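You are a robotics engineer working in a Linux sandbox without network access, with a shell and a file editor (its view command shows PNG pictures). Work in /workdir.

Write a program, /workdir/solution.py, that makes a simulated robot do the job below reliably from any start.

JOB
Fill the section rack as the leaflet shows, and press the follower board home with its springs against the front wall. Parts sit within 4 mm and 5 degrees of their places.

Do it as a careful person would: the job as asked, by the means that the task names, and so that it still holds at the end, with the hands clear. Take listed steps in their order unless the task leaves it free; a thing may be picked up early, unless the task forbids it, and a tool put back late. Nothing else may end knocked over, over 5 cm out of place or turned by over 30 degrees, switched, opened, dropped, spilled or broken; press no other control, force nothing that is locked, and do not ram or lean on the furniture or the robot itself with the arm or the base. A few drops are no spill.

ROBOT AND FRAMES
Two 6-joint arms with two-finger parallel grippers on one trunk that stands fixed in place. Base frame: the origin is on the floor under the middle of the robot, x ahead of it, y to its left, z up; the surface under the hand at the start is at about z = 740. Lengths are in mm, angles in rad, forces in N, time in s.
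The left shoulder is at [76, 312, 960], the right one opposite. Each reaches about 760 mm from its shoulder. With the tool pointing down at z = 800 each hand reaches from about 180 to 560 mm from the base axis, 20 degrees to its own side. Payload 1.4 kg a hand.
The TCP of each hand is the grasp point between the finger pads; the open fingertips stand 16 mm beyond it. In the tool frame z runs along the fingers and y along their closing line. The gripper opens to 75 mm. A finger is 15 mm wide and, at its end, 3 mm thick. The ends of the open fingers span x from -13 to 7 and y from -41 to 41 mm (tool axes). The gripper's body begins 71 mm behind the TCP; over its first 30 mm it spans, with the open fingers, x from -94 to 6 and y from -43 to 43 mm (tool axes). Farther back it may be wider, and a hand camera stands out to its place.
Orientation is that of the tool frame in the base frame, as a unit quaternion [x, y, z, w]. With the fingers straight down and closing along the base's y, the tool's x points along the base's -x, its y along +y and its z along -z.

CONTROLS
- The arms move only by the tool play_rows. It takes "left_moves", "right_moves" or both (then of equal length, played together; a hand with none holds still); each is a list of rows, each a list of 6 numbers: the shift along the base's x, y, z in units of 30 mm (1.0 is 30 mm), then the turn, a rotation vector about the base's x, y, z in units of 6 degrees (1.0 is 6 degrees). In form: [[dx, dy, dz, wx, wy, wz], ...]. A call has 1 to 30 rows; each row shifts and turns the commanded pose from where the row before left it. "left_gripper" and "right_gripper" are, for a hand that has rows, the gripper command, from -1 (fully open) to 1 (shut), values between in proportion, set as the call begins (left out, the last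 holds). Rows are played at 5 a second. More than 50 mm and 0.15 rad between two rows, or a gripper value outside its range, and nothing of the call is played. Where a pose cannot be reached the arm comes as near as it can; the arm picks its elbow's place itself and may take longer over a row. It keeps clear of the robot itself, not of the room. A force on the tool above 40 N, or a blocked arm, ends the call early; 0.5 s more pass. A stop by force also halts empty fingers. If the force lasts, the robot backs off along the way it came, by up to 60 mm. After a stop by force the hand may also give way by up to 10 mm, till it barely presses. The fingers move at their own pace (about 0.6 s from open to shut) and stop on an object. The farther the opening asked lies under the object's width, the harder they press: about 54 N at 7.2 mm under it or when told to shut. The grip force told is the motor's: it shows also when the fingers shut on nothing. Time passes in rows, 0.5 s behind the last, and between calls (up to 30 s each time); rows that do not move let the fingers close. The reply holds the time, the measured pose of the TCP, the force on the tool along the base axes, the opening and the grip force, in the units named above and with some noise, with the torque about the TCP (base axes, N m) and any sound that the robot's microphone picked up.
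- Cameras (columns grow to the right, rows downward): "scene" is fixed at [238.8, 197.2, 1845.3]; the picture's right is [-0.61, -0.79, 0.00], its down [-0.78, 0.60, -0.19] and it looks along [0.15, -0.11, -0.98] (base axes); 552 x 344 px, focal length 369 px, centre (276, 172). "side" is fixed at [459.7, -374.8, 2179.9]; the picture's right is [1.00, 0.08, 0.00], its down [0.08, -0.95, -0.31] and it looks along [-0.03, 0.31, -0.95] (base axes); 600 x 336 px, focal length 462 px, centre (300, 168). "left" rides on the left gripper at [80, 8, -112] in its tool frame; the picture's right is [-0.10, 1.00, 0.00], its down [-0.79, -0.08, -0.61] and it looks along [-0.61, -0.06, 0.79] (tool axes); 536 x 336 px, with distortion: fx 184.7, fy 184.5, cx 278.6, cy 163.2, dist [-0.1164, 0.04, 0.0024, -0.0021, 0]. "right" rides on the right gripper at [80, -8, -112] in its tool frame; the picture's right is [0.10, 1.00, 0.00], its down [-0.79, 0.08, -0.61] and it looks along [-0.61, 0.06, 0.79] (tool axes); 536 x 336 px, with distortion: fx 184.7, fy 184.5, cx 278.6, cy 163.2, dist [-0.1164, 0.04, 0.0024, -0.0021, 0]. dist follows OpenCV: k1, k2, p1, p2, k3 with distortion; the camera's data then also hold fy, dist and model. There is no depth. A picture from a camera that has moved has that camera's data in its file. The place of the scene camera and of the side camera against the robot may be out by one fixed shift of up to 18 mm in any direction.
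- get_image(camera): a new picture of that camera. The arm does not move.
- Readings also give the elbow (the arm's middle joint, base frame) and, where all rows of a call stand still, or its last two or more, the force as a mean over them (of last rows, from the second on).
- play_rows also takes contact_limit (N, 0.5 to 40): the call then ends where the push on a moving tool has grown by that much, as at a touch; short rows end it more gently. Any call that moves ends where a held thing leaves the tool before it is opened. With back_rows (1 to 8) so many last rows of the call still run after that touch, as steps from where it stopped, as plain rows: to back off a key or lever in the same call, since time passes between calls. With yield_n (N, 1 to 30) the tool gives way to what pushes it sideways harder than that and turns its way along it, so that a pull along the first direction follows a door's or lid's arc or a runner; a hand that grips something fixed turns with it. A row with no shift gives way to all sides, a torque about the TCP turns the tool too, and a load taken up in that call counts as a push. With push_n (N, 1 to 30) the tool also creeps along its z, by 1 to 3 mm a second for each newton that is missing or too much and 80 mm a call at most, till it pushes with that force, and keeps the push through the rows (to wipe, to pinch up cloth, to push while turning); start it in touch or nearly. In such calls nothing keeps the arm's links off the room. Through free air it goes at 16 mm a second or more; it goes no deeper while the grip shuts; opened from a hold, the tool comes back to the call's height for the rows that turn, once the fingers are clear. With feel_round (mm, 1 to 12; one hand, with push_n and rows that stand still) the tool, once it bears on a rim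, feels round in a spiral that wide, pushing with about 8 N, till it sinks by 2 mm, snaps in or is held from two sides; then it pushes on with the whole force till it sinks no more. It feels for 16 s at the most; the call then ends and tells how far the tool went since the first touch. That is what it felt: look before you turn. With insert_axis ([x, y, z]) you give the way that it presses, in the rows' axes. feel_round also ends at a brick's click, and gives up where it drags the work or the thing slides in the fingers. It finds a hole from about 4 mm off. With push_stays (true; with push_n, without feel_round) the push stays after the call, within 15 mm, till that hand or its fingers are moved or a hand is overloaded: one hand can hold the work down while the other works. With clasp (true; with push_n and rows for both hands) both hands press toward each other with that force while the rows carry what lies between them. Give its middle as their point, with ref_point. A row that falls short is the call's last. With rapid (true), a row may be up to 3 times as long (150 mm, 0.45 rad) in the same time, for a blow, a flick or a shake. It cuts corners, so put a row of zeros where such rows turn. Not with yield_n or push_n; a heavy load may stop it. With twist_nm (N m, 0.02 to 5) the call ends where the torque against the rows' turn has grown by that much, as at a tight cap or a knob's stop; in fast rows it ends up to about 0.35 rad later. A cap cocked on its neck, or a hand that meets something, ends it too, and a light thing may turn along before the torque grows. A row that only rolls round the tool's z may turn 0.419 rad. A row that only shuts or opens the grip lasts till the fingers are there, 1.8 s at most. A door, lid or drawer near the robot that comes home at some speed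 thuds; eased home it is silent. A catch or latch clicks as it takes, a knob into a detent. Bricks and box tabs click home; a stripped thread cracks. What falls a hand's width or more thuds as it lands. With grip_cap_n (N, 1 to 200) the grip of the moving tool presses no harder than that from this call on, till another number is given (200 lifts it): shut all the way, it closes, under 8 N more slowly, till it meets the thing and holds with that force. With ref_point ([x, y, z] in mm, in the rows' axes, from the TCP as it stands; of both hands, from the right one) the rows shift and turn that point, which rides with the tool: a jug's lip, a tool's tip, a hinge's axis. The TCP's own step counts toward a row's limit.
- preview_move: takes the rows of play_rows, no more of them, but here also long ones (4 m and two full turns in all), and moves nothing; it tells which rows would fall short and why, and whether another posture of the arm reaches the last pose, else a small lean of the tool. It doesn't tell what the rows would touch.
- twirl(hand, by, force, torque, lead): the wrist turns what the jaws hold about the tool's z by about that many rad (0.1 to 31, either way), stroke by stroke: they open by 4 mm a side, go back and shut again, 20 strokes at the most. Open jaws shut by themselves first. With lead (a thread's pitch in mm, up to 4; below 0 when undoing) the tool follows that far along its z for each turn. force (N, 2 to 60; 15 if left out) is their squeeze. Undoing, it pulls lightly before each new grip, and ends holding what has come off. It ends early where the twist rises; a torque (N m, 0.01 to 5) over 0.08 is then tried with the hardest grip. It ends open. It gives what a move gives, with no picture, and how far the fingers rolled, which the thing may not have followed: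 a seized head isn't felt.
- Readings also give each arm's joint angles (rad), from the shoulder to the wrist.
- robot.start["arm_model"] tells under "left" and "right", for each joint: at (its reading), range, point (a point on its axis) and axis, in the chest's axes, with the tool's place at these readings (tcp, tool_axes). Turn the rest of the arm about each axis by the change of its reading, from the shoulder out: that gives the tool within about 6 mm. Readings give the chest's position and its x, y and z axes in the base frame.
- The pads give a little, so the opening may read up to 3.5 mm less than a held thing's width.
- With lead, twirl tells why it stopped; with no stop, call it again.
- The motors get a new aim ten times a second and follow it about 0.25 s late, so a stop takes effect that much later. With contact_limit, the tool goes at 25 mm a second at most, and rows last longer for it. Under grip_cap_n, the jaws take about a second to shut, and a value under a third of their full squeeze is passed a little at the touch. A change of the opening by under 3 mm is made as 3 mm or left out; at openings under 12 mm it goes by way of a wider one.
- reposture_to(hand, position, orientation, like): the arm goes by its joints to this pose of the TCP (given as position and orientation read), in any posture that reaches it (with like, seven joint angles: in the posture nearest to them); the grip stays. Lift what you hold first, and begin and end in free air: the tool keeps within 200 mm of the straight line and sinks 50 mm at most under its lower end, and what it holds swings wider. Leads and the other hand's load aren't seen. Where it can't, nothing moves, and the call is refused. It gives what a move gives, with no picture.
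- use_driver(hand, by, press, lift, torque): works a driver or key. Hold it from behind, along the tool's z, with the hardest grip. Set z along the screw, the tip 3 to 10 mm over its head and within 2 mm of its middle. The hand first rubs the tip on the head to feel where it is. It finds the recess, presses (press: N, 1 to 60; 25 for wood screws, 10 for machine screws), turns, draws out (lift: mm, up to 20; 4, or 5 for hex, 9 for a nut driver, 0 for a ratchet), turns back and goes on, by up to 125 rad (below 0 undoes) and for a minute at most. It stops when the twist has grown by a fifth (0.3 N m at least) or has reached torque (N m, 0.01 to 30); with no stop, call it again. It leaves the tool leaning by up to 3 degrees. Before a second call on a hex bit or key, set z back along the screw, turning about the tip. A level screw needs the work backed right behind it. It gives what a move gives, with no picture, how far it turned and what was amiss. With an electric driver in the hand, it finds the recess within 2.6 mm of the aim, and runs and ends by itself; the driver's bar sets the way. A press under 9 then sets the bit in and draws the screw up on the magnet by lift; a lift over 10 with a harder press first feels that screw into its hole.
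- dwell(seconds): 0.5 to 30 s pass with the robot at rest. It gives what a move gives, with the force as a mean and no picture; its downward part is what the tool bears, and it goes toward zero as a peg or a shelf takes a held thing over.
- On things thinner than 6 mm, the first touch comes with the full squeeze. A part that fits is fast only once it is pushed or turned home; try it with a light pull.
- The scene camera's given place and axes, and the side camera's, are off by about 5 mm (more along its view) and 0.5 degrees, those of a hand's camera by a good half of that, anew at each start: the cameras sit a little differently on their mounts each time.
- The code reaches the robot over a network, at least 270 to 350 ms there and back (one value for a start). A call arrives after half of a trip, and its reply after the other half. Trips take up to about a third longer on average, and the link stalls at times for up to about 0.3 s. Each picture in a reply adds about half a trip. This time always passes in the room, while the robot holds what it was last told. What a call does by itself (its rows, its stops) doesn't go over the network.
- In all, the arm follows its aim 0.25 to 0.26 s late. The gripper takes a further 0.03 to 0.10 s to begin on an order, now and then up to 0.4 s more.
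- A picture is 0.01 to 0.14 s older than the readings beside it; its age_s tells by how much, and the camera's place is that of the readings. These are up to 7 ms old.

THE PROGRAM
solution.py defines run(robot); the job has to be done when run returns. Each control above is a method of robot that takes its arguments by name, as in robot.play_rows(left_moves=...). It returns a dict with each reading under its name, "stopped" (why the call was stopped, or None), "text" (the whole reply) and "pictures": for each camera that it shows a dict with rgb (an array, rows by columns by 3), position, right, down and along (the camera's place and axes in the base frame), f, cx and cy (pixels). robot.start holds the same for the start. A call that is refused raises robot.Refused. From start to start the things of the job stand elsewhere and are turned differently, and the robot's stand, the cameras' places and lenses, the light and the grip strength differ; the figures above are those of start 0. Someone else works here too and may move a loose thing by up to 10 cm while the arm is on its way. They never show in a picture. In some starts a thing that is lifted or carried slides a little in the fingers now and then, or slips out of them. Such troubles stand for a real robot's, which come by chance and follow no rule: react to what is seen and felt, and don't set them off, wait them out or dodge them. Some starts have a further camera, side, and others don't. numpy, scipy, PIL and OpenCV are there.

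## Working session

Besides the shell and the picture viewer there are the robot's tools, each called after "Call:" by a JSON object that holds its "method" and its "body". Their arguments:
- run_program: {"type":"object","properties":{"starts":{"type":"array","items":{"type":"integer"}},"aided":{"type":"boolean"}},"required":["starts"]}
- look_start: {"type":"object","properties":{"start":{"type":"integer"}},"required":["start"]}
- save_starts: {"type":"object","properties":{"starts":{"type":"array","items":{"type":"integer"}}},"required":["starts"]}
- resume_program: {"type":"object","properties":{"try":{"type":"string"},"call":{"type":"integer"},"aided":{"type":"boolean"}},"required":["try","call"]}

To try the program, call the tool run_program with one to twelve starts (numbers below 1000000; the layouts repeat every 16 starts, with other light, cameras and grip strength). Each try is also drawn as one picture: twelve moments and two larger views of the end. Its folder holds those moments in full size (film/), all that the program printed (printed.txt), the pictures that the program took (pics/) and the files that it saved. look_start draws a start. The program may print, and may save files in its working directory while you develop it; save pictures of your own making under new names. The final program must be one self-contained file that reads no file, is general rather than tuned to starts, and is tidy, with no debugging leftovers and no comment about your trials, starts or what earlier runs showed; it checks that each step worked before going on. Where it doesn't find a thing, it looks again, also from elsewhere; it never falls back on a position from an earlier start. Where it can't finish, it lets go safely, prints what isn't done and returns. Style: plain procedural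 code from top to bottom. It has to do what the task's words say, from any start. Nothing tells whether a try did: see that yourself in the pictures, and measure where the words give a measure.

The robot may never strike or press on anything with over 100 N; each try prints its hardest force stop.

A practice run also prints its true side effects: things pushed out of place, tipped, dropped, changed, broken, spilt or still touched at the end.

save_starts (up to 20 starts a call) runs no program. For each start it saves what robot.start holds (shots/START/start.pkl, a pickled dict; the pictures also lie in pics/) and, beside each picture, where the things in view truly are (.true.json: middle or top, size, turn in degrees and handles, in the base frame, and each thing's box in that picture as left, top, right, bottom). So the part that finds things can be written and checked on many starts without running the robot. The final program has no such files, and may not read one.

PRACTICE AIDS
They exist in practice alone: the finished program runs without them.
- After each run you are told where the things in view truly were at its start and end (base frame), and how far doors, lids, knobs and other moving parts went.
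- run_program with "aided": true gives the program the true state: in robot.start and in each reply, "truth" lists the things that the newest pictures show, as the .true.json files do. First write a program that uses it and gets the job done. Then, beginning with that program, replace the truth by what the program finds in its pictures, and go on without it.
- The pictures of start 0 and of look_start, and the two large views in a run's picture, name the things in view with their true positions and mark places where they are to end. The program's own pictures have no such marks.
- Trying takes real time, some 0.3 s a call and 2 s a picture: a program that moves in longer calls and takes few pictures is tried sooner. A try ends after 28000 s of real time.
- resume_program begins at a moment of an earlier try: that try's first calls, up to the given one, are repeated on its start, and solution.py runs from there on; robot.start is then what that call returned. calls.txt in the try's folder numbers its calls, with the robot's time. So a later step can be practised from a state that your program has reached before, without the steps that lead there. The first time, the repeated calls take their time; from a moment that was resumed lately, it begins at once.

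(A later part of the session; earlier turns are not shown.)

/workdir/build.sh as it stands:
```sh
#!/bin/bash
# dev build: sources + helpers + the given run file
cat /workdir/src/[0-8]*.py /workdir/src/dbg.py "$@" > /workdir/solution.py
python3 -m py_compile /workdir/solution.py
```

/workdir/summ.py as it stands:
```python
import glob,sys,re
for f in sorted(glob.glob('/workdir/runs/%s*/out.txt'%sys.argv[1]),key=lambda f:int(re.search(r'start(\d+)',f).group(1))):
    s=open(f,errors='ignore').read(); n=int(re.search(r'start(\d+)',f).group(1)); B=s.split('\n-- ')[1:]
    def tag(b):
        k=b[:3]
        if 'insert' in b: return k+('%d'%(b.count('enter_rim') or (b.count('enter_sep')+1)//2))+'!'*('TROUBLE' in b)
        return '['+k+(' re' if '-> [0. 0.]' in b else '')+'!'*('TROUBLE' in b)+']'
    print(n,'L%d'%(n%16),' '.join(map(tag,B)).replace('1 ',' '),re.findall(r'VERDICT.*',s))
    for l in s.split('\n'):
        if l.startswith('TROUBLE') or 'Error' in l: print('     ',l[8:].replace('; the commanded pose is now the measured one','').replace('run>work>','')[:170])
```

Call:
{"method": "resume_program", "body": {"try": "053_start185", "call": 627, "aided": true}}

```text
start 185: the program ran to its end; ended at 1641 s after 55 calls; force stops 0; side effects: none; picture: runs/057_start185/film.png
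truly, at the start (base frame, mm): section rack middle [506.0, 78.0, 798.0], turned -96.0 degrees; separator middle [475.0, 489.0, 792.0], turned 0.0 degrees; separator middle [475.0, 456.0, 792.0], turned 0.0 degrees; separator middle [475.0, 421.0, 792.0], turned 0.0 degrees; comb section middle [556.0, 321.0, 794.0], turned -88.0 degrees; comb section middle [561.0, -131.0, 794.0], turned -85.0 degrees; comb section middle [480.0, 304.0, 794.0], turned -93.0 degrees; comb section middle [480.0, -126.0, 794.0], turned -90.0 degrees; comb section middle [404.0, 326.0, 794.0], turned -93.0 degrees; comb section middle [398.0, -145.0, 794.0], turned -94.0 degrees; comb section middle [291.0, 330.0, 794.0], turned -118.0 degrees; comb section middle [283.0, -72.0, 794.0], turned -108.0 degrees; sprung follower board middle [475.0, -254.0, 802.0], turned -180.0 degrees
truly, at the end (base frame, mm): section rack middle [495.0, 99.0, 798.0], turned -96.0 degrees; separator middle [506.0, 98.0, 800.0], turned -96.0 degrees; separator middle [455.0, 103.0, 800.0], turned -96.0 degrees; separator middle [558.0, 93.0, 800.0], turned -96.0 degrees; comb section middle [486.0, 156.0, 800.0], turned -96.0 degrees; comb section middle [434.0, 160.0, 800.0], turned -96.0 degrees; comb section middle [578.0, 36.0, 800.0], turned -96.0 degrees; comb section middle [474.0, 47.0, 800.0], turned -96.0 degrees; comb section middle [589.0, 145.0, 800.0], turned 84.0 degrees; comb section middle [423.0, 52.0, 800.0], turned -96.0 degrees; comb section middle [539.0, 150.0, 800.0], turned -96.0 degrees; comb section middle [527.0, 41.0, 800.0], turned -96.0 degrees; sprung follower board middle [393.0, 110.0, 801.0], turned -96.0 degrees
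```

```bash
cd /workdir; d=$(ls -d runs/* | tail -1); echo $d; cat $d/out.txt | cut -c1-300
```

```text
runs/057_start185
-- push [379. 110.] left cost 0.0 G [   0.  -133.5  117. ] [ -90.    0. -180.] -> [514.  94.] home [512.6  79.  740. ] [-96.  -0.  -0.] t 1523.3
    1 push      82 [379.  110.4 740.4] [-96.9  -0.   -0.1] T [ 0.  0. 58.] tilt 0 foot 0 R 372 109 -97
   goal [382.1 110.1 857.4]
   tool [239.7 126.9 858.8] [ 0.3  1.  -0. ] F [-1.3, -0.5, -0.2] lag [-0.2 -0.1 -0.  -0.9  0.3  0.1]
   tool [240.6 127.  859.2] [0.5 2.4 0. ] F [-3.3, -0.2, -0.4] lag [-0.7 -0.1 -0.3 -2.6  1.3 -0.1]
   tool [244.1 127.7 860. ] [ 0.6  3.4 -0.1] F [-5.6, -1.1, 0.2] lag [-1.   0.1 -0.7 -4.8  2.6 -0.1]
   tool [251.3 128.3 861.4] [ 0.6  3.3 -0.2] F [-7.3, -0.5, 2.7] lag [-1.1  0.6 -1.3 -6.8  3.4  0.1]
   tool [271.6 125.5 861.9] [0.5 1.6 0.5] F [-4.2, 0.8, 5.0] lag [-0.5  0.3 -0.1 -7.7  3.2  0.2]
   tool [271.7 125.4 862. ] [0.5 1.6 0.5] F [-7.0, 1.2, 3.8] lag [-0.6  1.3 -0.9 -8.   3.  -0.4]
   tool [272.7 125.2 862.1] [0.8 4.  0.5] F [-8.7, 2.6, 4.9] lag [ -0.7   1.4  -1.1 -10.1   3.9  -0.8]
   tool [279.4 124.3 862.6] [1.  4.2 0. ] F [-9.0, 0.9, 7.3] lag [ -1.    1.2  -1.  -12.3   4.6  -0.8]
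   tool [303.6 122.2 862.1] [0.8 0.7 0.1] F [-7.7, 1.4, 9.2] lag [ -0.7   1.1  -0.1 -11.7   3.4  -0.4]
   tool [303.6 122.2 862.3] [0.9 1.7 0. ] F [-7.9, 0.4, 8.6] lag [ -0.7   1.5  -0.3 -11.7   2.8  -0.4]
   tool [304.1 122.  862.5] [ 1.1  3.7 -0. ] F [-8.5, 1.8, 11.0] lag [ -0.9   1.5  -0.4 -13.2   3.3  -0.4]
   tool [309.5 121.2 862.8] [ 1.2  4.2 -0.1] F [-8.5, 0.6, 11.9] lag [ -1.1   1.5  -0.5 -15.    3.8  -0.5]
   tool [334.5 118.5 862.3] [0.8 0.2 0.6] F [-7.1, 0.9, 11.4] lag [ -0.8   1.7  -0.1 -13.4   2.4  -0.8]
   tool [334.6 118.4 862.4] [0.9 1.2 0.6] F [-8.5, 1.2, 11.8] lag [ -0.9   2.4  -0.8 -12.5   1.7  -1.4]
   tool [335.4 118.1 862.9] [1.1 3.7 0.5] F [-8.4, 0.0, 12.1] lag [ -0.9   2.1  -0.6 -14.1   2.3  -1.6]
   tool [337.7 118.1 862.6] [1.2 4.8 0.4] F [-9.0, 0.1, 12.3] lag [ -1.    2.1  -1.  -15.9   3.1  -1.8]
   tool [369.4 115.9 862.1] [ 0.6 -0.5  0. ] F [-7.9, 0.8, 11.5] lag [ -0.4   2.1  -0.3 -13.4   1.8  -1.1]
   tool [369.3 115.9 862.4] [0.7 0.8 0. ] F [-7.5, 2.8, 10.3] lag [ -0.1   2.5  -0.6 -12.2   1.2  -0.7]
   tool [369.9 115.9 862.8] [0.9 2.9 0. ] F [-8.1, 1.8, 12.0] lag [  0.    2.4  -0.5 -13.2   1.5  -0.4]
   tool [367.3 116.8 863.8] [ 1.1  3.4 -0.1] F [-0.9, -0.2, 0.5] lag [-0.1  0.1 -0.1 -0.6  0.   0.1]
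    2 push      78 [501.8 100.6 740.4] [-96.3  -0.   -0.1] T [ 0.  0. 58.] tilt 0 foot 0 R 495 99 -96
    3 seat_part 78/85/86/84 c [ -0.3 -98.9  60.8] z 6.6..7.1 rot [-2.5 -0.  -0.1] T [  -0.3 -102.6   61. ] tilt 0 foot 7 R 495 99 -96
    4 press     74/82 c [ -0.3 -99.   60.8] z 6.6..7.2 rot [-2.5 -0.  -0.1] T [  -0.3 -102.6   61. ] tilt 0 foot 7 R 495 99 -96
    5 seat_part 76/79/76/80 c [ -0.4 -99.1  61.1] z 6.8..7.5 rot [-2.6  0.1 -0.1] T [  -0.3 -102.6   61. ] tilt 0 foot 7 R 495 99 -96
STATE s1 t 1622.6 calls 47
VERDICT [2. 0. 0.] [1, 0, 0, 1, 1, 2, 1, 1, 1, 1, 1, 1]
```

```bash
cd /workdir; ./build.sh && echo built
```

```text
built
```

Call:
{"method": "run_program", "body": {"starts": [170,186,187,188,189,190,191,192,193,194,195,196], "aided": true}}

```text
start 170: the program ran to its end; ended at 1584 s after 657 calls; force stops 0; side effects: none; picture: runs/058_start170/film.png
truly, at the start (base frame, mm): section rack middle [441.0, -26.0, 798.0], turned -86.0 degrees; separator middle [475.0, 389.0, 792.0], turned 0.0 degrees; separator middle [475.0, 356.0, 792.0], turned 0.0 degrees; separator middle [475.0, 321.0, 792.0], turned 0.0 degrees; comb section middle [564.0, 188.0, 794.0], turned -90.0 degrees; comb section middle [568.0, -246.0, 794.0], turned -94.0 degrees; comb section middle [475.0, 210.0, 794.0], turned -87.0 degrees; comb section middle [492.0, -231.0, 794.0], turned -86.0 degrees; comb section middle [394.0, 215.0, 794.0], turned 87.0 degrees; comb section middle [402.0, -255.0, 794.0], turned -100.0 degrees; comb section middle [310.0, 223.0, 794.0], turned -90.0 degrees; comb section middle [311.0, -272.0, 794.0], turned -94.0 degrees; sprung follower board middle [475.0, -354.0, 802.0], turned -180.0 degrees
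truly, at the end (base frame, mm): section rack middle [419.0, -22.0, 798.0], turned -86.0 degrees; separator middle [379.0, -25.0, 800.0], turned -86.0 degrees; separator middle [482.0, -19.0, 800.0], turned -86.0 degrees; separator middle [431.0, -22.0, 800.0], turned -86.0 degrees; comb section middle [349.0, 28.0, 800.0], turned -86.0 degrees; comb section middle [355.0, -81.0, 800.0], turned 94.0 degrees; comb section middle [454.0, 35.0, 800.0], turned 94.0 degrees; comb section middle [407.0, -78.0, 800.0], turned 94.0 degrees; comb section middle [505.0, 37.0, 800.0], turned 94.0 degrees; comb section middle [511.0, -71.0, 800.0], turned 94.0 degrees; comb section middle [401.0, 31.0, 800.0], turned 94.0 degrees; comb section middle [461.0, -74.0, 800.0], turned 94.0 degrees; sprung follower board middle [317.0, -29.0, 801.0], turned -86.0 degrees
Taking a fresh look, since the rack is not where it should be.

start 186: the program ran to its end; ended at 2755 s after 1041 calls; force stops 0; side effects: none; picture: runs/058_start186/film.png
truly, at the start (base frame, mm): section rack middle [441.0, -26.0, 798.0], turned -86.0 degrees; separator middle [475.0, 389.0, 792.0], turned 0.0 degrees; separator middle [475.0, 356.0, 792.0], turned 0.0 degrees; separator middle [475.0, 321.0, 792.0], turned 0.0 degrees; comb section middle [564.0, 188.0, 794.0], turned -90.0 degrees; comb section middle [568.0, -246.0, 794.0], turned -94.0 degrees; comb section middle [475.0, 210.0, 794.0], turned -87.0 degrees; comb section middle [492.0, -231.0, 794.0], turned -86.0 degrees; comb section middle [394.0, 215.0, 794.0], turned 87.0 degrees; comb section middle [402.0, -255.0, 794.0], turned -100.0 degrees; comb section middle [310.0, 223.0, 794.0], turned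 -90.0 degrees; comb section middle [311.0, -272.0, 794.0], turned -94.0 degrees; sprung follower board middle [475.0, -354.0, 802.0], turned -180.0 degrees
truly, at the end (base frame, mm): section rack middle [431.0, -37.0, 798.0], turned -85.0 degrees; separator middle [442.0, -37.0, 800.0], turned -85.0 degrees; separator middle [494.0, -32.0, 800.0], turned -85.0 degrees; separator middle [390.0, -41.0, 800.0], turned -85.0 degrees; comb section middle [369.0, -96.0, 800.0], turned -85.0 degrees; comb section middle [464.0, 21.0, 800.0], turned -85.0 degrees; comb section middle [360.0, 12.0, 800.0], turned -85.0 degrees; comb section middle [515.0, 25.0, 800.0], turned 95.0 degrees; comb section middle [411.0, 17.0, 800.0], turned -85.0 degrees; comb section middle [524.0, -84.0, 800.0], turned 95.0 degrees; comb section middle [420.0, -92.0, 800.0], turned -85.0 degrees; comb section middle [473.0, -88.0, 800.0], turned 95.0 degrees; sprung follower board middle [329.0, -46.0, 801.0], turned -85.0 degrees
Taking a fresh look, since the right arm stopped short: stopped in row 5 (right hand): the held thing left the tool; the commanded pose is now the measured one.
Taking a fresh look, since the left arm stopped short: stopped in row 12 (left hand): the held thing left the tool; the commanded pose is now the measured one.
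Taking a fresh look, since the tipped section is not where it should be.
Taking a fresh look, since a section is missing or cannot be stood up.

start 187: the program ran to its end; ended at 1671 s after 713 calls; force stops 1, the hardest at 40 N; side effects: none; picture: runs/058_start187/film.png
truly, at the start (base frame, mm): section rack middle [453.0, 82.0, 798.0], turned -88.0 degrees; separator middle [425.0, 489.0, 792.0], turned 0.0 degrees; separator middle [425.0, 456.0, 792.0], turned 0.0 degrees; separator middle [425.0, 421.0, 792.0], turned 0.0 degrees; comb section middle [541.0, 314.0, 794.0], turned -123.0 degrees; comb section middle [595.0, -128.0, 794.0], turned -175.0 degrees; comb section middle [442.0, 322.0, 794.0], turned -86.0 degrees; comb section middle [444.0, -163.0, 794.0], turned -58.0 degrees; comb section middle [346.0, 289.0, 794.0], turned -86.0 degrees; comb section middle [348.0, -118.0, 794.0], turned -82.0 degrees; comb section middle [245.0, 196.0, 794.0], turned -74.0 degrees; comb section middle [215.0, -8.0, 794.0], turned -90.0 degrees; sprung follower board middle [425.0, -254.0, 802.0], turned -180.0 degrees; leaflet middle [720.0, 212.0, 873.0], turned -93.0 degrees
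truly, at the end (base frame, mm): section rack middle [443.0, 85.0, 798.0], turned -89.0 degrees; separator middle [403.0, 84.0, 800.0], turned -89.0 degrees; separator middle [454.0, 86.0, 800.0], turned -89.0 degrees; separator middle [506.0, 87.0, 800.0], turned -89.0 degrees; comb section middle [479.0, 141.0, 800.0], turned 91.0 degrees; comb section middle [378.0, 30.0, 800.0], turned -88.0 degrees; comb section middle [533.0, 34.0, 800.0], turned 91.0 degrees; comb section middle [429.0, 31.0, 800.0], turned 92.0 degrees; comb section middle [530.0, 142.0, 800.0], turned 91.0 degrees; comb section middle [427.0, 140.0, 800.0], turned -89.0 degrees; comb section middle [482.0, 33.0, 800.0], turned 91.0 degrees; comb section middle [375.0, 138.0, 800.0], turned -89.0 degrees; sprung follower board middle [341.0, 83.0, 801.0], turned -89.0 degrees
Taking a fresh look, since the left arm stopped short: stopped in row 13 (left hand): the force on the tool passed its limit at 40 N (the readings are from after the stop); the commanded pose is now the measured one.

start 188: the program ran to its end; ended at 1534 s after 639 calls; force stops 0; side effects: none; picture: runs/058_start188/film.png
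truly, at the start (base frame, mm): section rack middle [495.0, -64.0, 798.0], turned -86.0 degrees; separator middle [525.0, 339.0, 792.0], turned 0.0 degrees; separator middle [525.0, 306.0, 792.0], turned 0.0 degrees; separator middle [525.0, 271.0, 792.0], turned 0.0 degrees; comb section middle [624.0, 190.0, 794.0], turned -103.0 degrees; comb section middle [639.0, -284.0, 794.0], turned -81.0 degrees; comb section middle [538.0, 138.0, 794.0], turned -78.0 degrees; comb section middle [549.0, -303.0, 794.0], turned -106.0 degrees; comb section middle [449.0, 151.0, 794.0], turned -99.0 degrees; comb section middle [446.0, -271.0, 794.0], turned -95.0 degrees; comb section middle [333.0, 171.0, 794.0], turned -74.0 degrees; comb section middle [313.0, -241.0, 794.0], turned -86.0 degrees; sprung follower board middle [525.0, -404.0, 802.0], turned -180.0 degrees
truly, at the end (base frame, mm): section rack middle [477.0, -61.0, 798.0], turned -86.0 degrees; separator middle [540.0, -58.0, 800.0], turned -86.0 degrees; separator middle [488.0, -62.0, 800.0], turned -86.0 degrees; separator middle [437.0, -64.0, 800.0], turned -86.0 degrees; comb section middle [407.0, -11.0, 800.0], turned -87.0 degrees; comb section middle [414.0, -119.0, 800.0], turned 93.0 degrees; comb section middle [465.0, -116.0, 800.0], turned -87.0 degrees; comb section middle [518.0, -114.0, 800.0], turned -86.0 degrees; comb section middle [459.0, -7.0, 800.0], turned 94.0 degrees; comb section middle [562.0, -2.0, 800.0], turned -86.0 degrees; comb section middle [511.0, -6.0, 800.0], turned -86.0 degrees; comb section middle [569.0, -111.0, 800.0], turned 94.0 degrees; sprung follower board middle [375.0, -68.0, 801.0], turned -87.0 degrees

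start 189: the program ran to its end; ended at 1411 s after 591 calls; force stops 0; side effects: none; picture: runs/058_start189/film.png
truly, at the start (base frame, mm): section rack middle [431.0, 11.0, 798.0], turned -87.0 degrees; separator middle [425.0, 389.0, 792.0], turned 0.0 degrees; separator middle [425.0, 356.0, 792.0], turned 0.0 degrees; separator middle [425.0, 321.0, 792.0], turned 0.0 degrees; comb section middle [521.0, 237.0, 794.0], turned -88.0 degrees; comb section middle [506.0, -247.0, 794.0], turned -99.0 degrees; comb section middle [436.0, 223.0, 794.0], turned -97.0 degrees; comb section middle [420.0, -251.0, 794.0], turned -93.0 degrees; comb section middle [346.0, 226.0, 794.0], turned -88.0 degrees; comb section middle [334.0, -218.0, 794.0], turned -90.0 degrees; comb section middle [268.0, 237.0, 794.0], turned -89.0 degrees; comb section middle [245.0, -208.0, 794.0], turned -82.0 degrees; sprung follower board middle [425.0, -354.0, 802.0], turned -180.0 degrees
truly, at the end (base frame, mm): section rack middle [411.0, -4.0, 798.0], turned -87.0 degrees; separator middle [370.0, -6.0, 800.0], turned -87.0 degrees; separator middle [474.0, -1.0, 800.0], turned -87.0 degrees; separator middle [423.0, -4.0, 800.0], turned -87.0 degrees; comb section middle [341.0, 47.0, 800.0], turned 93.0 degrees; comb section middle [347.0, -62.0, 800.0], turned -87.0 degrees; comb section middle [497.0, 54.0, 800.0], turned 93.0 degrees; comb section middle [503.0, -54.0, 800.0], turned 93.0 degrees; comb section middle [446.0, 52.0, 800.0], turned 93.0 degrees; comb section middle [452.0, -57.0, 800.0], turned 93.0 degrees; comb section middle [394.0, 50.0, 800.0], turned 93.0 degrees; comb section middle [399.0, -59.0, 800.0], turned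 93.0 degrees; sprung follower board middle [309.0, -10.0, 801.0], turned -87.0 degrees

start 190: the program ran to its end; ended at 1386 s after 582 calls; force stops 0; side effects: none; picture: runs/058_start190/film.png
truly, at the start (base frame, mm): section rack middle [400.0, -49.0, 798.0], turned -92.0 degrees; separator middle [425.0, 339.0, 792.0], turned 0.0 degrees; separator middle [425.0, 306.0, 792.0], turned 0.0 degrees; separator middle [425.0, 271.0, 792.0], turned 0.0 degrees; comb section middle [505.0, 185.0, 794.0], turned -96.0 degrees; comb section middle [517.0, -300.0, 794.0], turned -90.0 degrees; comb section middle [429.0, 167.0, 794.0], turned -94.0 degrees; comb section middle [439.0, -274.0, 794.0], turned -79.0 degrees; comb section middle [350.0, 168.0, 794.0], turned -82.0 degrees; comb section middle [355.0, -303.0, 794.0], turned -86.0 degrees; comb section middle [233.0, 193.0, 794.0], turned -93.0 degrees; comb section middle [241.0, -267.0, 794.0], turned -98.0 degrees; sprung follower board middle [425.0, -404.0, 802.0], turned -180.0 degrees
truly, at the end (base frame, mm): section rack middle [400.0, -49.0, 798.0], turned -92.0 degrees; separator middle [412.0, -49.0, 800.0], turned -92.0 degrees; separator middle [463.0, -50.0, 800.0], turned -92.0 degrees; separator middle [360.0, -47.0, 800.0], turned -92.0 degrees; comb section middle [333.0, -100.0, 800.0], turned 88.0 degrees; comb section middle [439.0, 4.0, 800.0], turned -92.0 degrees; comb section middle [336.0, 8.0, 800.0], turned 88.0 degrees; comb section middle [487.0, -106.0, 800.0], turned -92.0 degrees; comb section middle [491.0, 2.0, 800.0], turned -92.0 degrees; comb section middle [436.0, -105.0, 800.0], turned 88.0 degrees; comb section middle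 [387.0, 6.0, 800.0], turned -92.0 degrees; comb section middle [384.0, -103.0, 800.0], turned -92.0 degrees; sprung follower board middle [298.0, -46.0, 801.0], turned -92.0 degrees

start 191: the program ran to its end; ended at 1715 s after 703 calls; force stops 0; side effects: none; picture: runs/058_start191/film.png
truly, at the start (base frame, mm): section rack middle [485.0, 102.0, 798.0], turned -94.0 degrees; separator middle [525.0, 489.0, 792.0], turned 0.0 degrees; separator middle [525.0, 456.0, 792.0], turned 0.0 degrees; separator middle [525.0, 421.0, 792.0], turned 0.0 degrees; comb section middle [685.0, 230.0, 794.0], turned -89.0 degrees; comb section middle [676.0, -135.0, 794.0], turned -89.0 degrees; comb section middle [539.0, 304.0, 794.0], turned -94.0 degrees; comb section middle [584.0, -130.0, 794.0], turned -87.0 degrees; comb section middle [463.0, 326.0, 794.0], turned -86.0 degrees; comb section middle [456.0, -106.0, 794.0], turned -90.0 degrees; comb section middle [351.0, 328.0, 794.0], turned -90.0 degrees; comb section middle [360.0, -145.0, 794.0], turned -121.0 degrees; sprung follower board middle [525.0, -254.0, 802.0], turned -180.0 degrees; divider middle [405.0, -798.0, 800.0], turned 0.0 degrees
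truly, at the end (base frame, mm): section rack middle [474.0, 118.0, 798.0], turned -93.0 degrees; separator middle [434.0, 120.0, 800.0], turned -93.0 degrees; separator middle [537.0, 115.0, 800.0], turned -93.0 degrees; separator middle [486.0, 118.0, 800.0], turned -93.0 degrees; comb section middle [410.0, 177.0, 800.0], turned 87.0 degrees; comb section middle [404.0, 69.0, 800.0], turned 87.0 degrees; comb section middle [515.0, 171.0, 800.0], turned -93.0 degrees; comb section middle [464.0, 172.0, 800.0], turned 87.0 degrees; comb section middle [560.0, 59.0, 800.0], turned -93.0 degrees; comb section middle [458.0, 64.0, 800.0], turned -93.0 degrees; comb section middle [566.0, 168.0, 800.0], turned 87.0 degrees; comb section middle [509.0, 62.0, 800.0], turned -93.0 degrees; sprung follower board middle [372.0, 125.0, 801.0], turned -93.0 degrees

start 192: the program ran to its end; ended at 1602 s after 661 calls; force stops 0; side effects: none; picture: runs/058_start192/film.png
truly, at the start (base frame, mm): section rack middle [501.0, 31.0, 798.0], turned 3.0 degrees; separator middle [475.0, 439.0, 792.0], turned 0.0 degrees; separator middle [475.0, 406.0, 792.0], turned 0.0 degrees; separator middle [475.0, 371.0, 792.0], turned 0.0 degrees; comb section middle [625.0, 242.0, 794.0], turned -67.0 degrees; comb section middle [648.0, -176.0, 794.0], turned -82.0 degrees; comb section middle [508.0, 280.0, 794.0], turned -81.0 degrees; comb section middle [498.0, -173.0, 794.0], turned -80.0 degrees; comb section middle [396.0, 282.0, 794.0], turned -97.0 degrees; comb section middle [403.0, -178.0, 794.0], turned -89.0 degrees; comb section middle [299.0, 291.0, 794.0], turned -68.0 degrees; comb section middle [306.0, -75.0, 794.0], turned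 -100.0 degrees; sprung follower board middle [475.0, -304.0, 802.0], turned -180.0 degrees
truly, at the end (base frame, mm): section rack middle [419.0, 68.0, 798.0], turned 2.0 degrees; separator middle [420.0, 28.0, 800.0], turned 2.0 degrees; separator middle [419.0, 79.0, 800.0], turned 2.0 degrees; separator middle [417.0, 131.0, 800.0], turned 2.0 degrees; comb section middle [474.0, 55.0, 800.0], turned 2.0 degrees; comb section middle [474.0, 5.0, 800.0], turned -178.0 degrees; comb section middle [470.0, 159.0, 800.0], turned -178.0 degrees; comb section middle [366.0, 1.0, 800.0], turned -178.0 degrees; comb section middle [361.0, 155.0, 800.0], turned -178.0 degrees; comb section middle [365.0, 51.0, 800.0], turned -178.0 degrees; comb section middle [363.0, 102.0, 800.0], turned -178.0 degrees; comb section middle [472.0, 107.0, 800.0], turned 2.0 degrees; sprung follower board middle [422.0, -34.0, 801.0], turned 2.0 degrees
Taking a fresh look, since the rack is not where it should be.

start 193: the program ran to its end; ended at 1404 s after 594 calls; force stops 0; side effects: none; picture: runs/058_start193/film.png
truly, at the start (base frame, mm): section rack middle [486.0, 77.0, 798.0], turned -90.0 degrees; separator middle [475.0, 489.0, 792.0], turned 0.0 degrees; separator middle [475.0, 456.0, 792.0], turned 0.0 degrees; separator middle [475.0, 421.0, 792.0], turned 0.0 degrees; comb section middle [561.0, 332.0, 794.0], turned -93.0 degrees; comb section middle [580.0, -123.0, 794.0], turned -92.0 degrees; comb section middle [476.0, 334.0, 794.0], turned -82.0 degrees; comb section middle [487.0, -129.0, 794.0], turned -88.0 degrees; comb section middle [398.0, 310.0, 794.0], turned -86.0 degrees; comb section middle [402.0, -158.0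, 794.0], turned -102.0 degrees; comb section middle [329.0, 268.0, 794.0], turned -91.0 degrees; comb section middle [298.0, -12.0, 794.0], turned -75.0 degrees; sprung follower board middle [475.0, -254.0, 802.0], turned -180.0 degrees; divider middle [355.0, -798.0, 800.0], turned 0.0 degrees
truly, at the end (base frame, mm): section rack middle [472.0, 60.0, 798.0], turned -89.0 degrees; separator middle [484.0, 60.0, 800.0], turned -89.0 degrees; separator middle [432.0, 59.0, 800.0], turned -89.0 degrees; separator middle [535.0, 60.0, 800.0], turned -89.0 degrees; comb section middle [457.0, 115.0, 800.0], turned -89.0 degrees; comb section middle [405.0, 114.0, 800.0], turned -90.0 degrees; comb section middle [510.0, 116.0, 800.0], turned 91.0 degrees; comb section middle [458.0, 6.0, 800.0], turned -90.0 degrees; comb section middle [561.0, 116.0, 800.0], turned 91.0 degrees; comb section middle [405.0, 5.0, 800.0], turned -89.0 degrees; comb section middle [562.0, 8.0, 800.0], turned -89.0 degrees; comb section middle [511.0, 8.0, 800.0], turned -89.0 degrees; sprung follower board middle [370.0, 59.0, 801.0], turned -89.0 degrees

start 194: the program ran to its end; ended at 1682 s after 700 calls; force stops 0; side effects: none; picture: runs/058_start194/film.png
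truly, at the start (base frame, mm): section rack middle [481.0, 37.0, 798.0], turned -99.0 degrees; separator middle [475.0, 439.0, 792.0], turned 0.0 degrees; separator middle [475.0, 406.0, 792.0], turned 0.0 degrees; separator middle [475.0, 371.0, 792.0], turned 0.0 degrees; comb section middle [603.0, 273.0, 794.0], turned -66.0 degrees; comb section middle [621.0, -177.0, 794.0], turned -118.0 degrees; comb section middle [497.0, 266.0, 794.0], turned -93.0 degrees; comb section middle [517.0, -205.0, 794.0], turned -86.0 degrees; comb section middle [397.0, 265.0, 794.0], turned -80.0 degrees; comb section middle [443.0, -215.0, 794.0], turned -95.0 degrees; comb section middle [306.0, 277.0, 794.0], turned -79.0 degrees; comb section middle [303.0, -190.0, 794.0], turned -70.0 degrees; sprung follower board middle [475.0, -304.0, 802.0], turned -180.0 degrees
truly, at the end (base frame, mm): section rack middle [460.0, 22.0, 798.0], turned -99.0 degrees; separator middle [471.0, 19.0, 800.0], turned -99.0 degrees; separator middle [522.0, 11.0, 800.0], turned -99.0 degrees; separator middle [419.0, 27.0, 800.0], turned -99.0 degrees; comb section middle [402.0, 85.0, 800.0], turned -99.0 degrees; comb section middle [385.0, -22.0, 800.0], turned -99.0 degrees; comb section middle [505.0, 68.0, 800.0], turned 81.0 degrees; comb section middle [436.0, -30.0, 800.0], turned 81.0 degrees; comb section middle [556.0, 60.0, 800.0], turned 81.0 degrees; comb section middle [488.0, -38.0, 800.0], turned 81.0 degrees; comb section middle [454.0, 77.0, 800.0], turned 81.0 degrees; comb section middle [539.0, -47.0, 800.0], turned 81.0 degrees; sprung follower board middle [359.0, 38.0, 801.0], turned -99.0 degrees
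Taking a fresh look, since the rack is not where it should be.

start 195: the program ran to its end; ended at 1390 s after 589 calls; force stops 0; side effects: none; picture: runs/058_start195/film.png
truly, at the start (base frame, mm): section rack middle [448.0, -11.0, 798.0], turned -81.0 degrees; separator middle [425.0, 389.0, 792.0], turned 0.0 degrees; separator middle [425.0, 356.0, 792.0], turned 0.0 degrees; separator middle [425.0, 321.0, 792.0], turned 0.0 degrees; comb section middle [570.0, 219.0, 794.0], turned -69.0 degrees; comb section middle [578.0, -240.0, 794.0], turned -91.0 degrees; comb section middle [429.0, 204.0, 794.0], turned -81.0 degrees; comb section middle [455.0, -238.0, 794.0], turned -77.0 degrees; comb section middle [352.0, 227.0, 794.0], turned -92.0 degrees; comb section middle [353.0, -228.0, 794.0], turned -86.0 degrees; comb section middle [237.0, 223.0, 794.0], turned -80.0 degrees; comb section middle [254.0, -197.0, 794.0], turned 176.0 degrees; sprung follower board middle [425.0, -354.0, 802.0], turned -180.0 degrees
truly, at the end (base frame, mm): section rack middle [426.0, -2.0, 798.0], turned -82.0 degrees; separator middle [386.0, -8.0, 800.0], turned -82.0 degrees; separator middle [488.0, 8.0, 800.0], turned -82.0 degrees; separator middle [437.0, 1.0, 800.0], turned -82.0 degrees; comb section middle [368.0, -64.0, 800.0], turned -82.0 degrees; comb section middle [403.0, 51.0, 800.0], turned -82.0 degrees; comb section middle [507.0, 65.0, 800.0], turned -82.0 degrees; comb section middle [522.0, -43.0, 800.0], turned 98.0 degrees; comb section middle [456.0, 57.0, 800.0], turned 98.0 degrees; comb section middle [471.0, -51.0, 800.0], turned 98.0 degrees; comb section middle [352.0, 43.0, 800.0], turned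 -82.0 degrees; comb section middle [420.0, -58.0, 800.0], turned -82.0 degrees; sprung follower board middle [325.0, -16.0, 801.0], turned -82.0 degrees

start 196: the program ran to its end; ended at 2264 s after 917 calls; force stops 4, the hardest at 40 N; side effects: none; picture: runs/058_start196/film.png
truly, at the start (base frame, mm): section rack middle [440.0, 129.0, 798.0], turned -89.0 degrees; separator middle [425.0, 539.0, 792.0], turned 0.0 degrees; separator middle [425.0, 506.0, 792.0], turned 0.0 degrees; separator middle [425.0, 471.0, 792.0], turned 0.0 degrees; comb section middle [542.0, 344.0, 794.0], turned 153.0 degrees; comb section middle [539.0, -92.0, 794.0], turned -103.0 degrees; comb section middle [429.0, 326.0, 794.0], turned -104.0 degrees; comb section middle [448.0, -79.0, 794.0], turned -90.0 degrees; comb section middle [346.0, 341.0, 794.0], turned -82.0 degrees; comb section middle [349.0, -112.0, 794.0], turned 108.0 degrees; comb section middle [240.0, 387.0, 794.0], turned -97.0 degrees; comb section middle [240.0, -99.0, 794.0], turned -120.0 degrees; sprung follower board middle [425.0, -204.0, 802.0], turned -180.0 degrees; leaflet middle [735.0, 229.0, 873.0], turned -96.0 degrees
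truly, at the end (base frame, mm): section rack middle [386.0, 125.0, 798.0], turned -89.0 degrees; separator middle [398.0, 126.0, 800.0], turned -89.0 degrees; separator middle [346.0, 126.0, 800.0], turned -89.0 degrees; separator middle [449.0, 125.0, 800.0], turned -89.0 degrees; comb section middle [423.0, 71.0, 800.0], turned 91.0 degrees; comb section middle [539.0, -92.0, 794.0], turned -103.0 degrees; comb section middle [474.0, 181.0, 800.0], turned 91.0 degrees; comb section middle [298.0, 71.0, 800.0], turned -89.0 degrees; comb section middle [475.0, 72.0, 800.0], turned 91.0 degrees; comb section middle [372.0, 70.0, 800.0], turned 90.0 degrees; comb section middle [423.0, 180.0, 800.0], turned 91.0 degrees; comb section middle [371.0, 180.0, 800.0], turned -90.0 degrees; sprung follower board middle [425.0, -204.0, 802.0], turned -180.0 degrees; divider middle [305.0, -748.0, 800.0], turned 0.0 degrees; mini frame middle [480.0, -743.0, 799.0], turned 0.0 degrees
Taking a fresh look, since the section does not go in.
Taking a fresh look, since the left arm stopped short: stopped in row 7 (left hand): the force on the tool passed its limit at 40 N (the readings are from after the stop); the commanded pose is now the measured one.
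Taking a fresh look, since the left arm stopped short: stopped in row 7 (left hand): the force on the tool passed its limit at 40 N (the readings are from after the stop); the commanded pose is now the measured one.
Taking a fresh look, since the left arm stopped short: stopped in row 7 (left hand): the force on the tool passed its limit at 40 N (the readings are from after the stop); the commanded pose is now the measured one.
Taking a fresh look, since the left hand does not come to its goal.
Taking a fresh look, since the left arm stopped short: stopped in row 7 (left hand): the force on the tool passed its limit at 40 N (the readings are from after the stop); the commanded pose is now the measured one.
Not done, since the left arm stopped short: stopped in row 7 (left hand): the force on the tool passed its limit at 40 N (the readings are from after the stop); the commanded pose is now the measured one. Still to go in: section, follower.
```

```bash
cd /workdir; python3 summ.py 058 | cut -c1-260; grep -h "^-- push" runs/058*/out.txt | cut -c1-200
```

```text
170 L10 [rac] [rac!] sep sep sep sec sec sec sec sec sec sec sec fol [pus] ['VERDICT [2.3 0.  0. ] [2, 1, 0, 2, 1, 2, 2, 0, 1, 1, 2, 1]']
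      the rack is not where it should be in bring_rack_near>drag>grab>look
186 L10 [rac] [rac] sep sep sep sec sec0! sec sec sec sec sec0! sec [tip!] [lyi] sec1! [lea] sec fol [pus] ['VERDICT [1.4 0.  0. ] [1, 1, 1, 1, 1, 1, 1, 1, 1, 1, 1, 1]']
      the right arm stopped short: stopped in row 5 (right hand): the held thing left the tool in fill_rack>insert>travel>follow>play
      the left arm stopped short: stopped in row 12 (left hand): the held thing left the tool in fill_rack>insert>travel>follow>play
      the tipped section is not where it should be in fill_rack>fetch>pick_up>move>grab>look
      a section is missing or cannot be stood up in fill_rack>fetch>pick_up
187 L11 [sec!] [rac] sep2 sep sep sec sec sec sec sec sec sec sec fol [pus] ['VERDICT [2.1 0.  1. ] [1, 1, 0, 1, 2, 1, 2, 1, 1, 1, 0, 1]']
      the left arm stopped short: stopped in row 13 (left hand): the force on the tool passed its limit at 40 N (the readings are from after the stop) in bring_rack_near>move>s
188 L12 [sec] [rac] sep sep sep sec sec sec sec sec sec sec [sec re] [sec] sec fol [pus] ['VERDICT [2.1 0.  1. ] [2, 2, 0, 2, 2, 2, 2, 1, 1, 1, 1, 1]']
189 L13 [rac] sep sep sep sec sec sec sec sec sec sec sec fol [pus] ['VERDICT [1.7 0.  0. ] [1, 1, 1, 1, 1, 1, 2, 1, 0, 1, 1, 1]']
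190 L14 sep2 sep sep sec sec sec3 sec sec sec sec [sec re] sec fol1 ['VERDICT [1.3 0.  0. ] [1, 1, 1, 1, 1, 0, 1, 0, 1, 0, 1, 1]']
191 L15 [rac] sep sep sep2 sec sec sec sec2 sec [sec] sec [sec] sec [sec] sec fol2 [pus] ['VERDICT [2.3 0.  0. ] [1, 1, 0, 1, 1, 2, 1, 2, 2, 2, 2, 2]']
192 L0 [sec] [rac!] sep sep sep sec sec sec sec sec sec sec [sec] sec [fol] fol1 ['VERDICT [1.8 0.  0. ] [1, 0, 1, 1, 1, 1, 0, 0, 0, 1, 2, 1]']
      the rack is not where it should be in bring_rack_near>drag>grab>look
193 L1 [sec] [rac] sep sep sep sec sec sec sec sec sec sec sec fol [pus] ['VERDICT [2.5 0.  1. ] [1, 1, 0, 2, 1, 2, 2, 1, 1, 1, 2, 1]']
194 L2 [rac] sep1! sep sep3 sec sec sec sec sec sec sec sec fol [pus] [pus] ['VERDICT [1.9 0.  0. ] [1, 1, 2, 2, 2, 2, 1, 1, 1, 2, 2, 1]']
      the rack is not where it should be in fill_rack>insert>look
195 L3 [rac] sep sep sep sec sec sec sec sec sec sec sec fol [pus] [pus] ['VERDICT [1.6 0.  0. ] [1, 1, 0, 2, 1, 1, 1, 2, 1, 1, 1, 1]']
196 L4 [rac] sep sep sep sec sec6 sec sec sec sec2 sec sec [sec re!] [sec re!] [sec re!] [sec re!] [sec re!] ['VERDICT [356.3   0.   89. ] [1, 1, 2, 1, 0, 1, 1, 1, 1, 52, 23, 356]']
      the left arm stopped short: stopped in row 7 (left hand): the force on the tool passed its limit at 40 N (the readings are from after the stop) in fill_rack>seat_parts>gr
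      the left arm stopped short: stopped in row 7 (left hand): the force on the tool passed its limit at 40 N (the readings are from after the stop) in fill_rack>check_parts>s
      the left arm stopped short: stopped in row 7 (left hand): the force on the tool passed its limit at 40 N (the readings are from after the stop) in fill_rack>check_parts>s
      the left hand does not come to its goal in fill_rack>check_parts>seat_parts>grab>settle
      the left arm stopped short: stopped in row 7 (left hand): the force on the tool passed its limit at 40 N (the readings are from after the stop) in fill_rack>check_parts>s
-- push [347. -25.] right cost 0.2 G [   0.  -133.3  117. ] [ -90.  -10. -180.] -> [440. -18.] home [440.8 -26.6 740. ] [-85.5  -0.   -0. ] t 1467.6
-- push [402. -39.] left cost 0.0 G [   0.  -133.5  117. ] [ -90.    0. -180.] -> [441. -35.] home [440.1 -26.5 740. ] [-85.7  -0.   -0. ] t 2648.8
-- push [398.  86.] left cost 0.0 G [   0.  -133.5  117. ] [ -90.    0. -180.] -> [450.  87.] home [450.1  85.1 740.1] [-88.7  -0.   -0.1] t 1565.7
-- push [415. -60.] right cost 0.0 G [   0.  -133.5  117. ] [ -90.    0. -180.] -> [506. -52.] home [506.6 -61.5 740. ] [-85.9   0.   -0.1] t 1418.6
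-- push [357.  -3.] left cost 0.2 G [   0.  -133.3  117. ] [ -90.  -10. -180.] -> [432.   1.] home [431.   13.4 740. ] [-87.2  -0.   -0. ] t 1295.0
-- push [430. 120.] left cost 0.0 G [   0.  -133.5  117. ] [ -90.    0. -180.] -> [485. 116.] home [484.2 104.4 740. ] [-93.5  -0.   -0. ] t 1604.6
-- push [376.  59.] left cost 0.0 G [   0.  -133.5  117. ] [ -90.    0. -180.] -> [490.  59.] home [490.1  80.3 740.1] [-89.4   0.   -0.1] t 1278.0
-- push [352.   4.] right cost 2.0 G [   0.  -133.3  117. ] [ -90.  -10. -180.] -> [476. -17.] home [484.9  35.2 740. ] [-99.5  -0.   -0. ] t 1479.8
-- push [456. -12.] right cost 0.0 G [129.  -0. 117.] [ -0.   0. 180.] -> [465.  39.] home [484.9  35.2 740. ] [-99.5  -0.   -0. ] t 1576.0
-- push [376.   7.] left cost 0.0 G [   0.  -133.5  117. ] [ -90.    0. -180.] -> [444.  16.] home [447.1  -7.6 740. ] [-80.9   0.    0. ] t 1208.7
-- push [423.  15.] left cost 0.0 G [-129.    0.  117.] [180.   0. 180.] -> [426. -10.] home [447.1  -7.6 740. ] [-80.9   0.    0. ] t 1294.6
```

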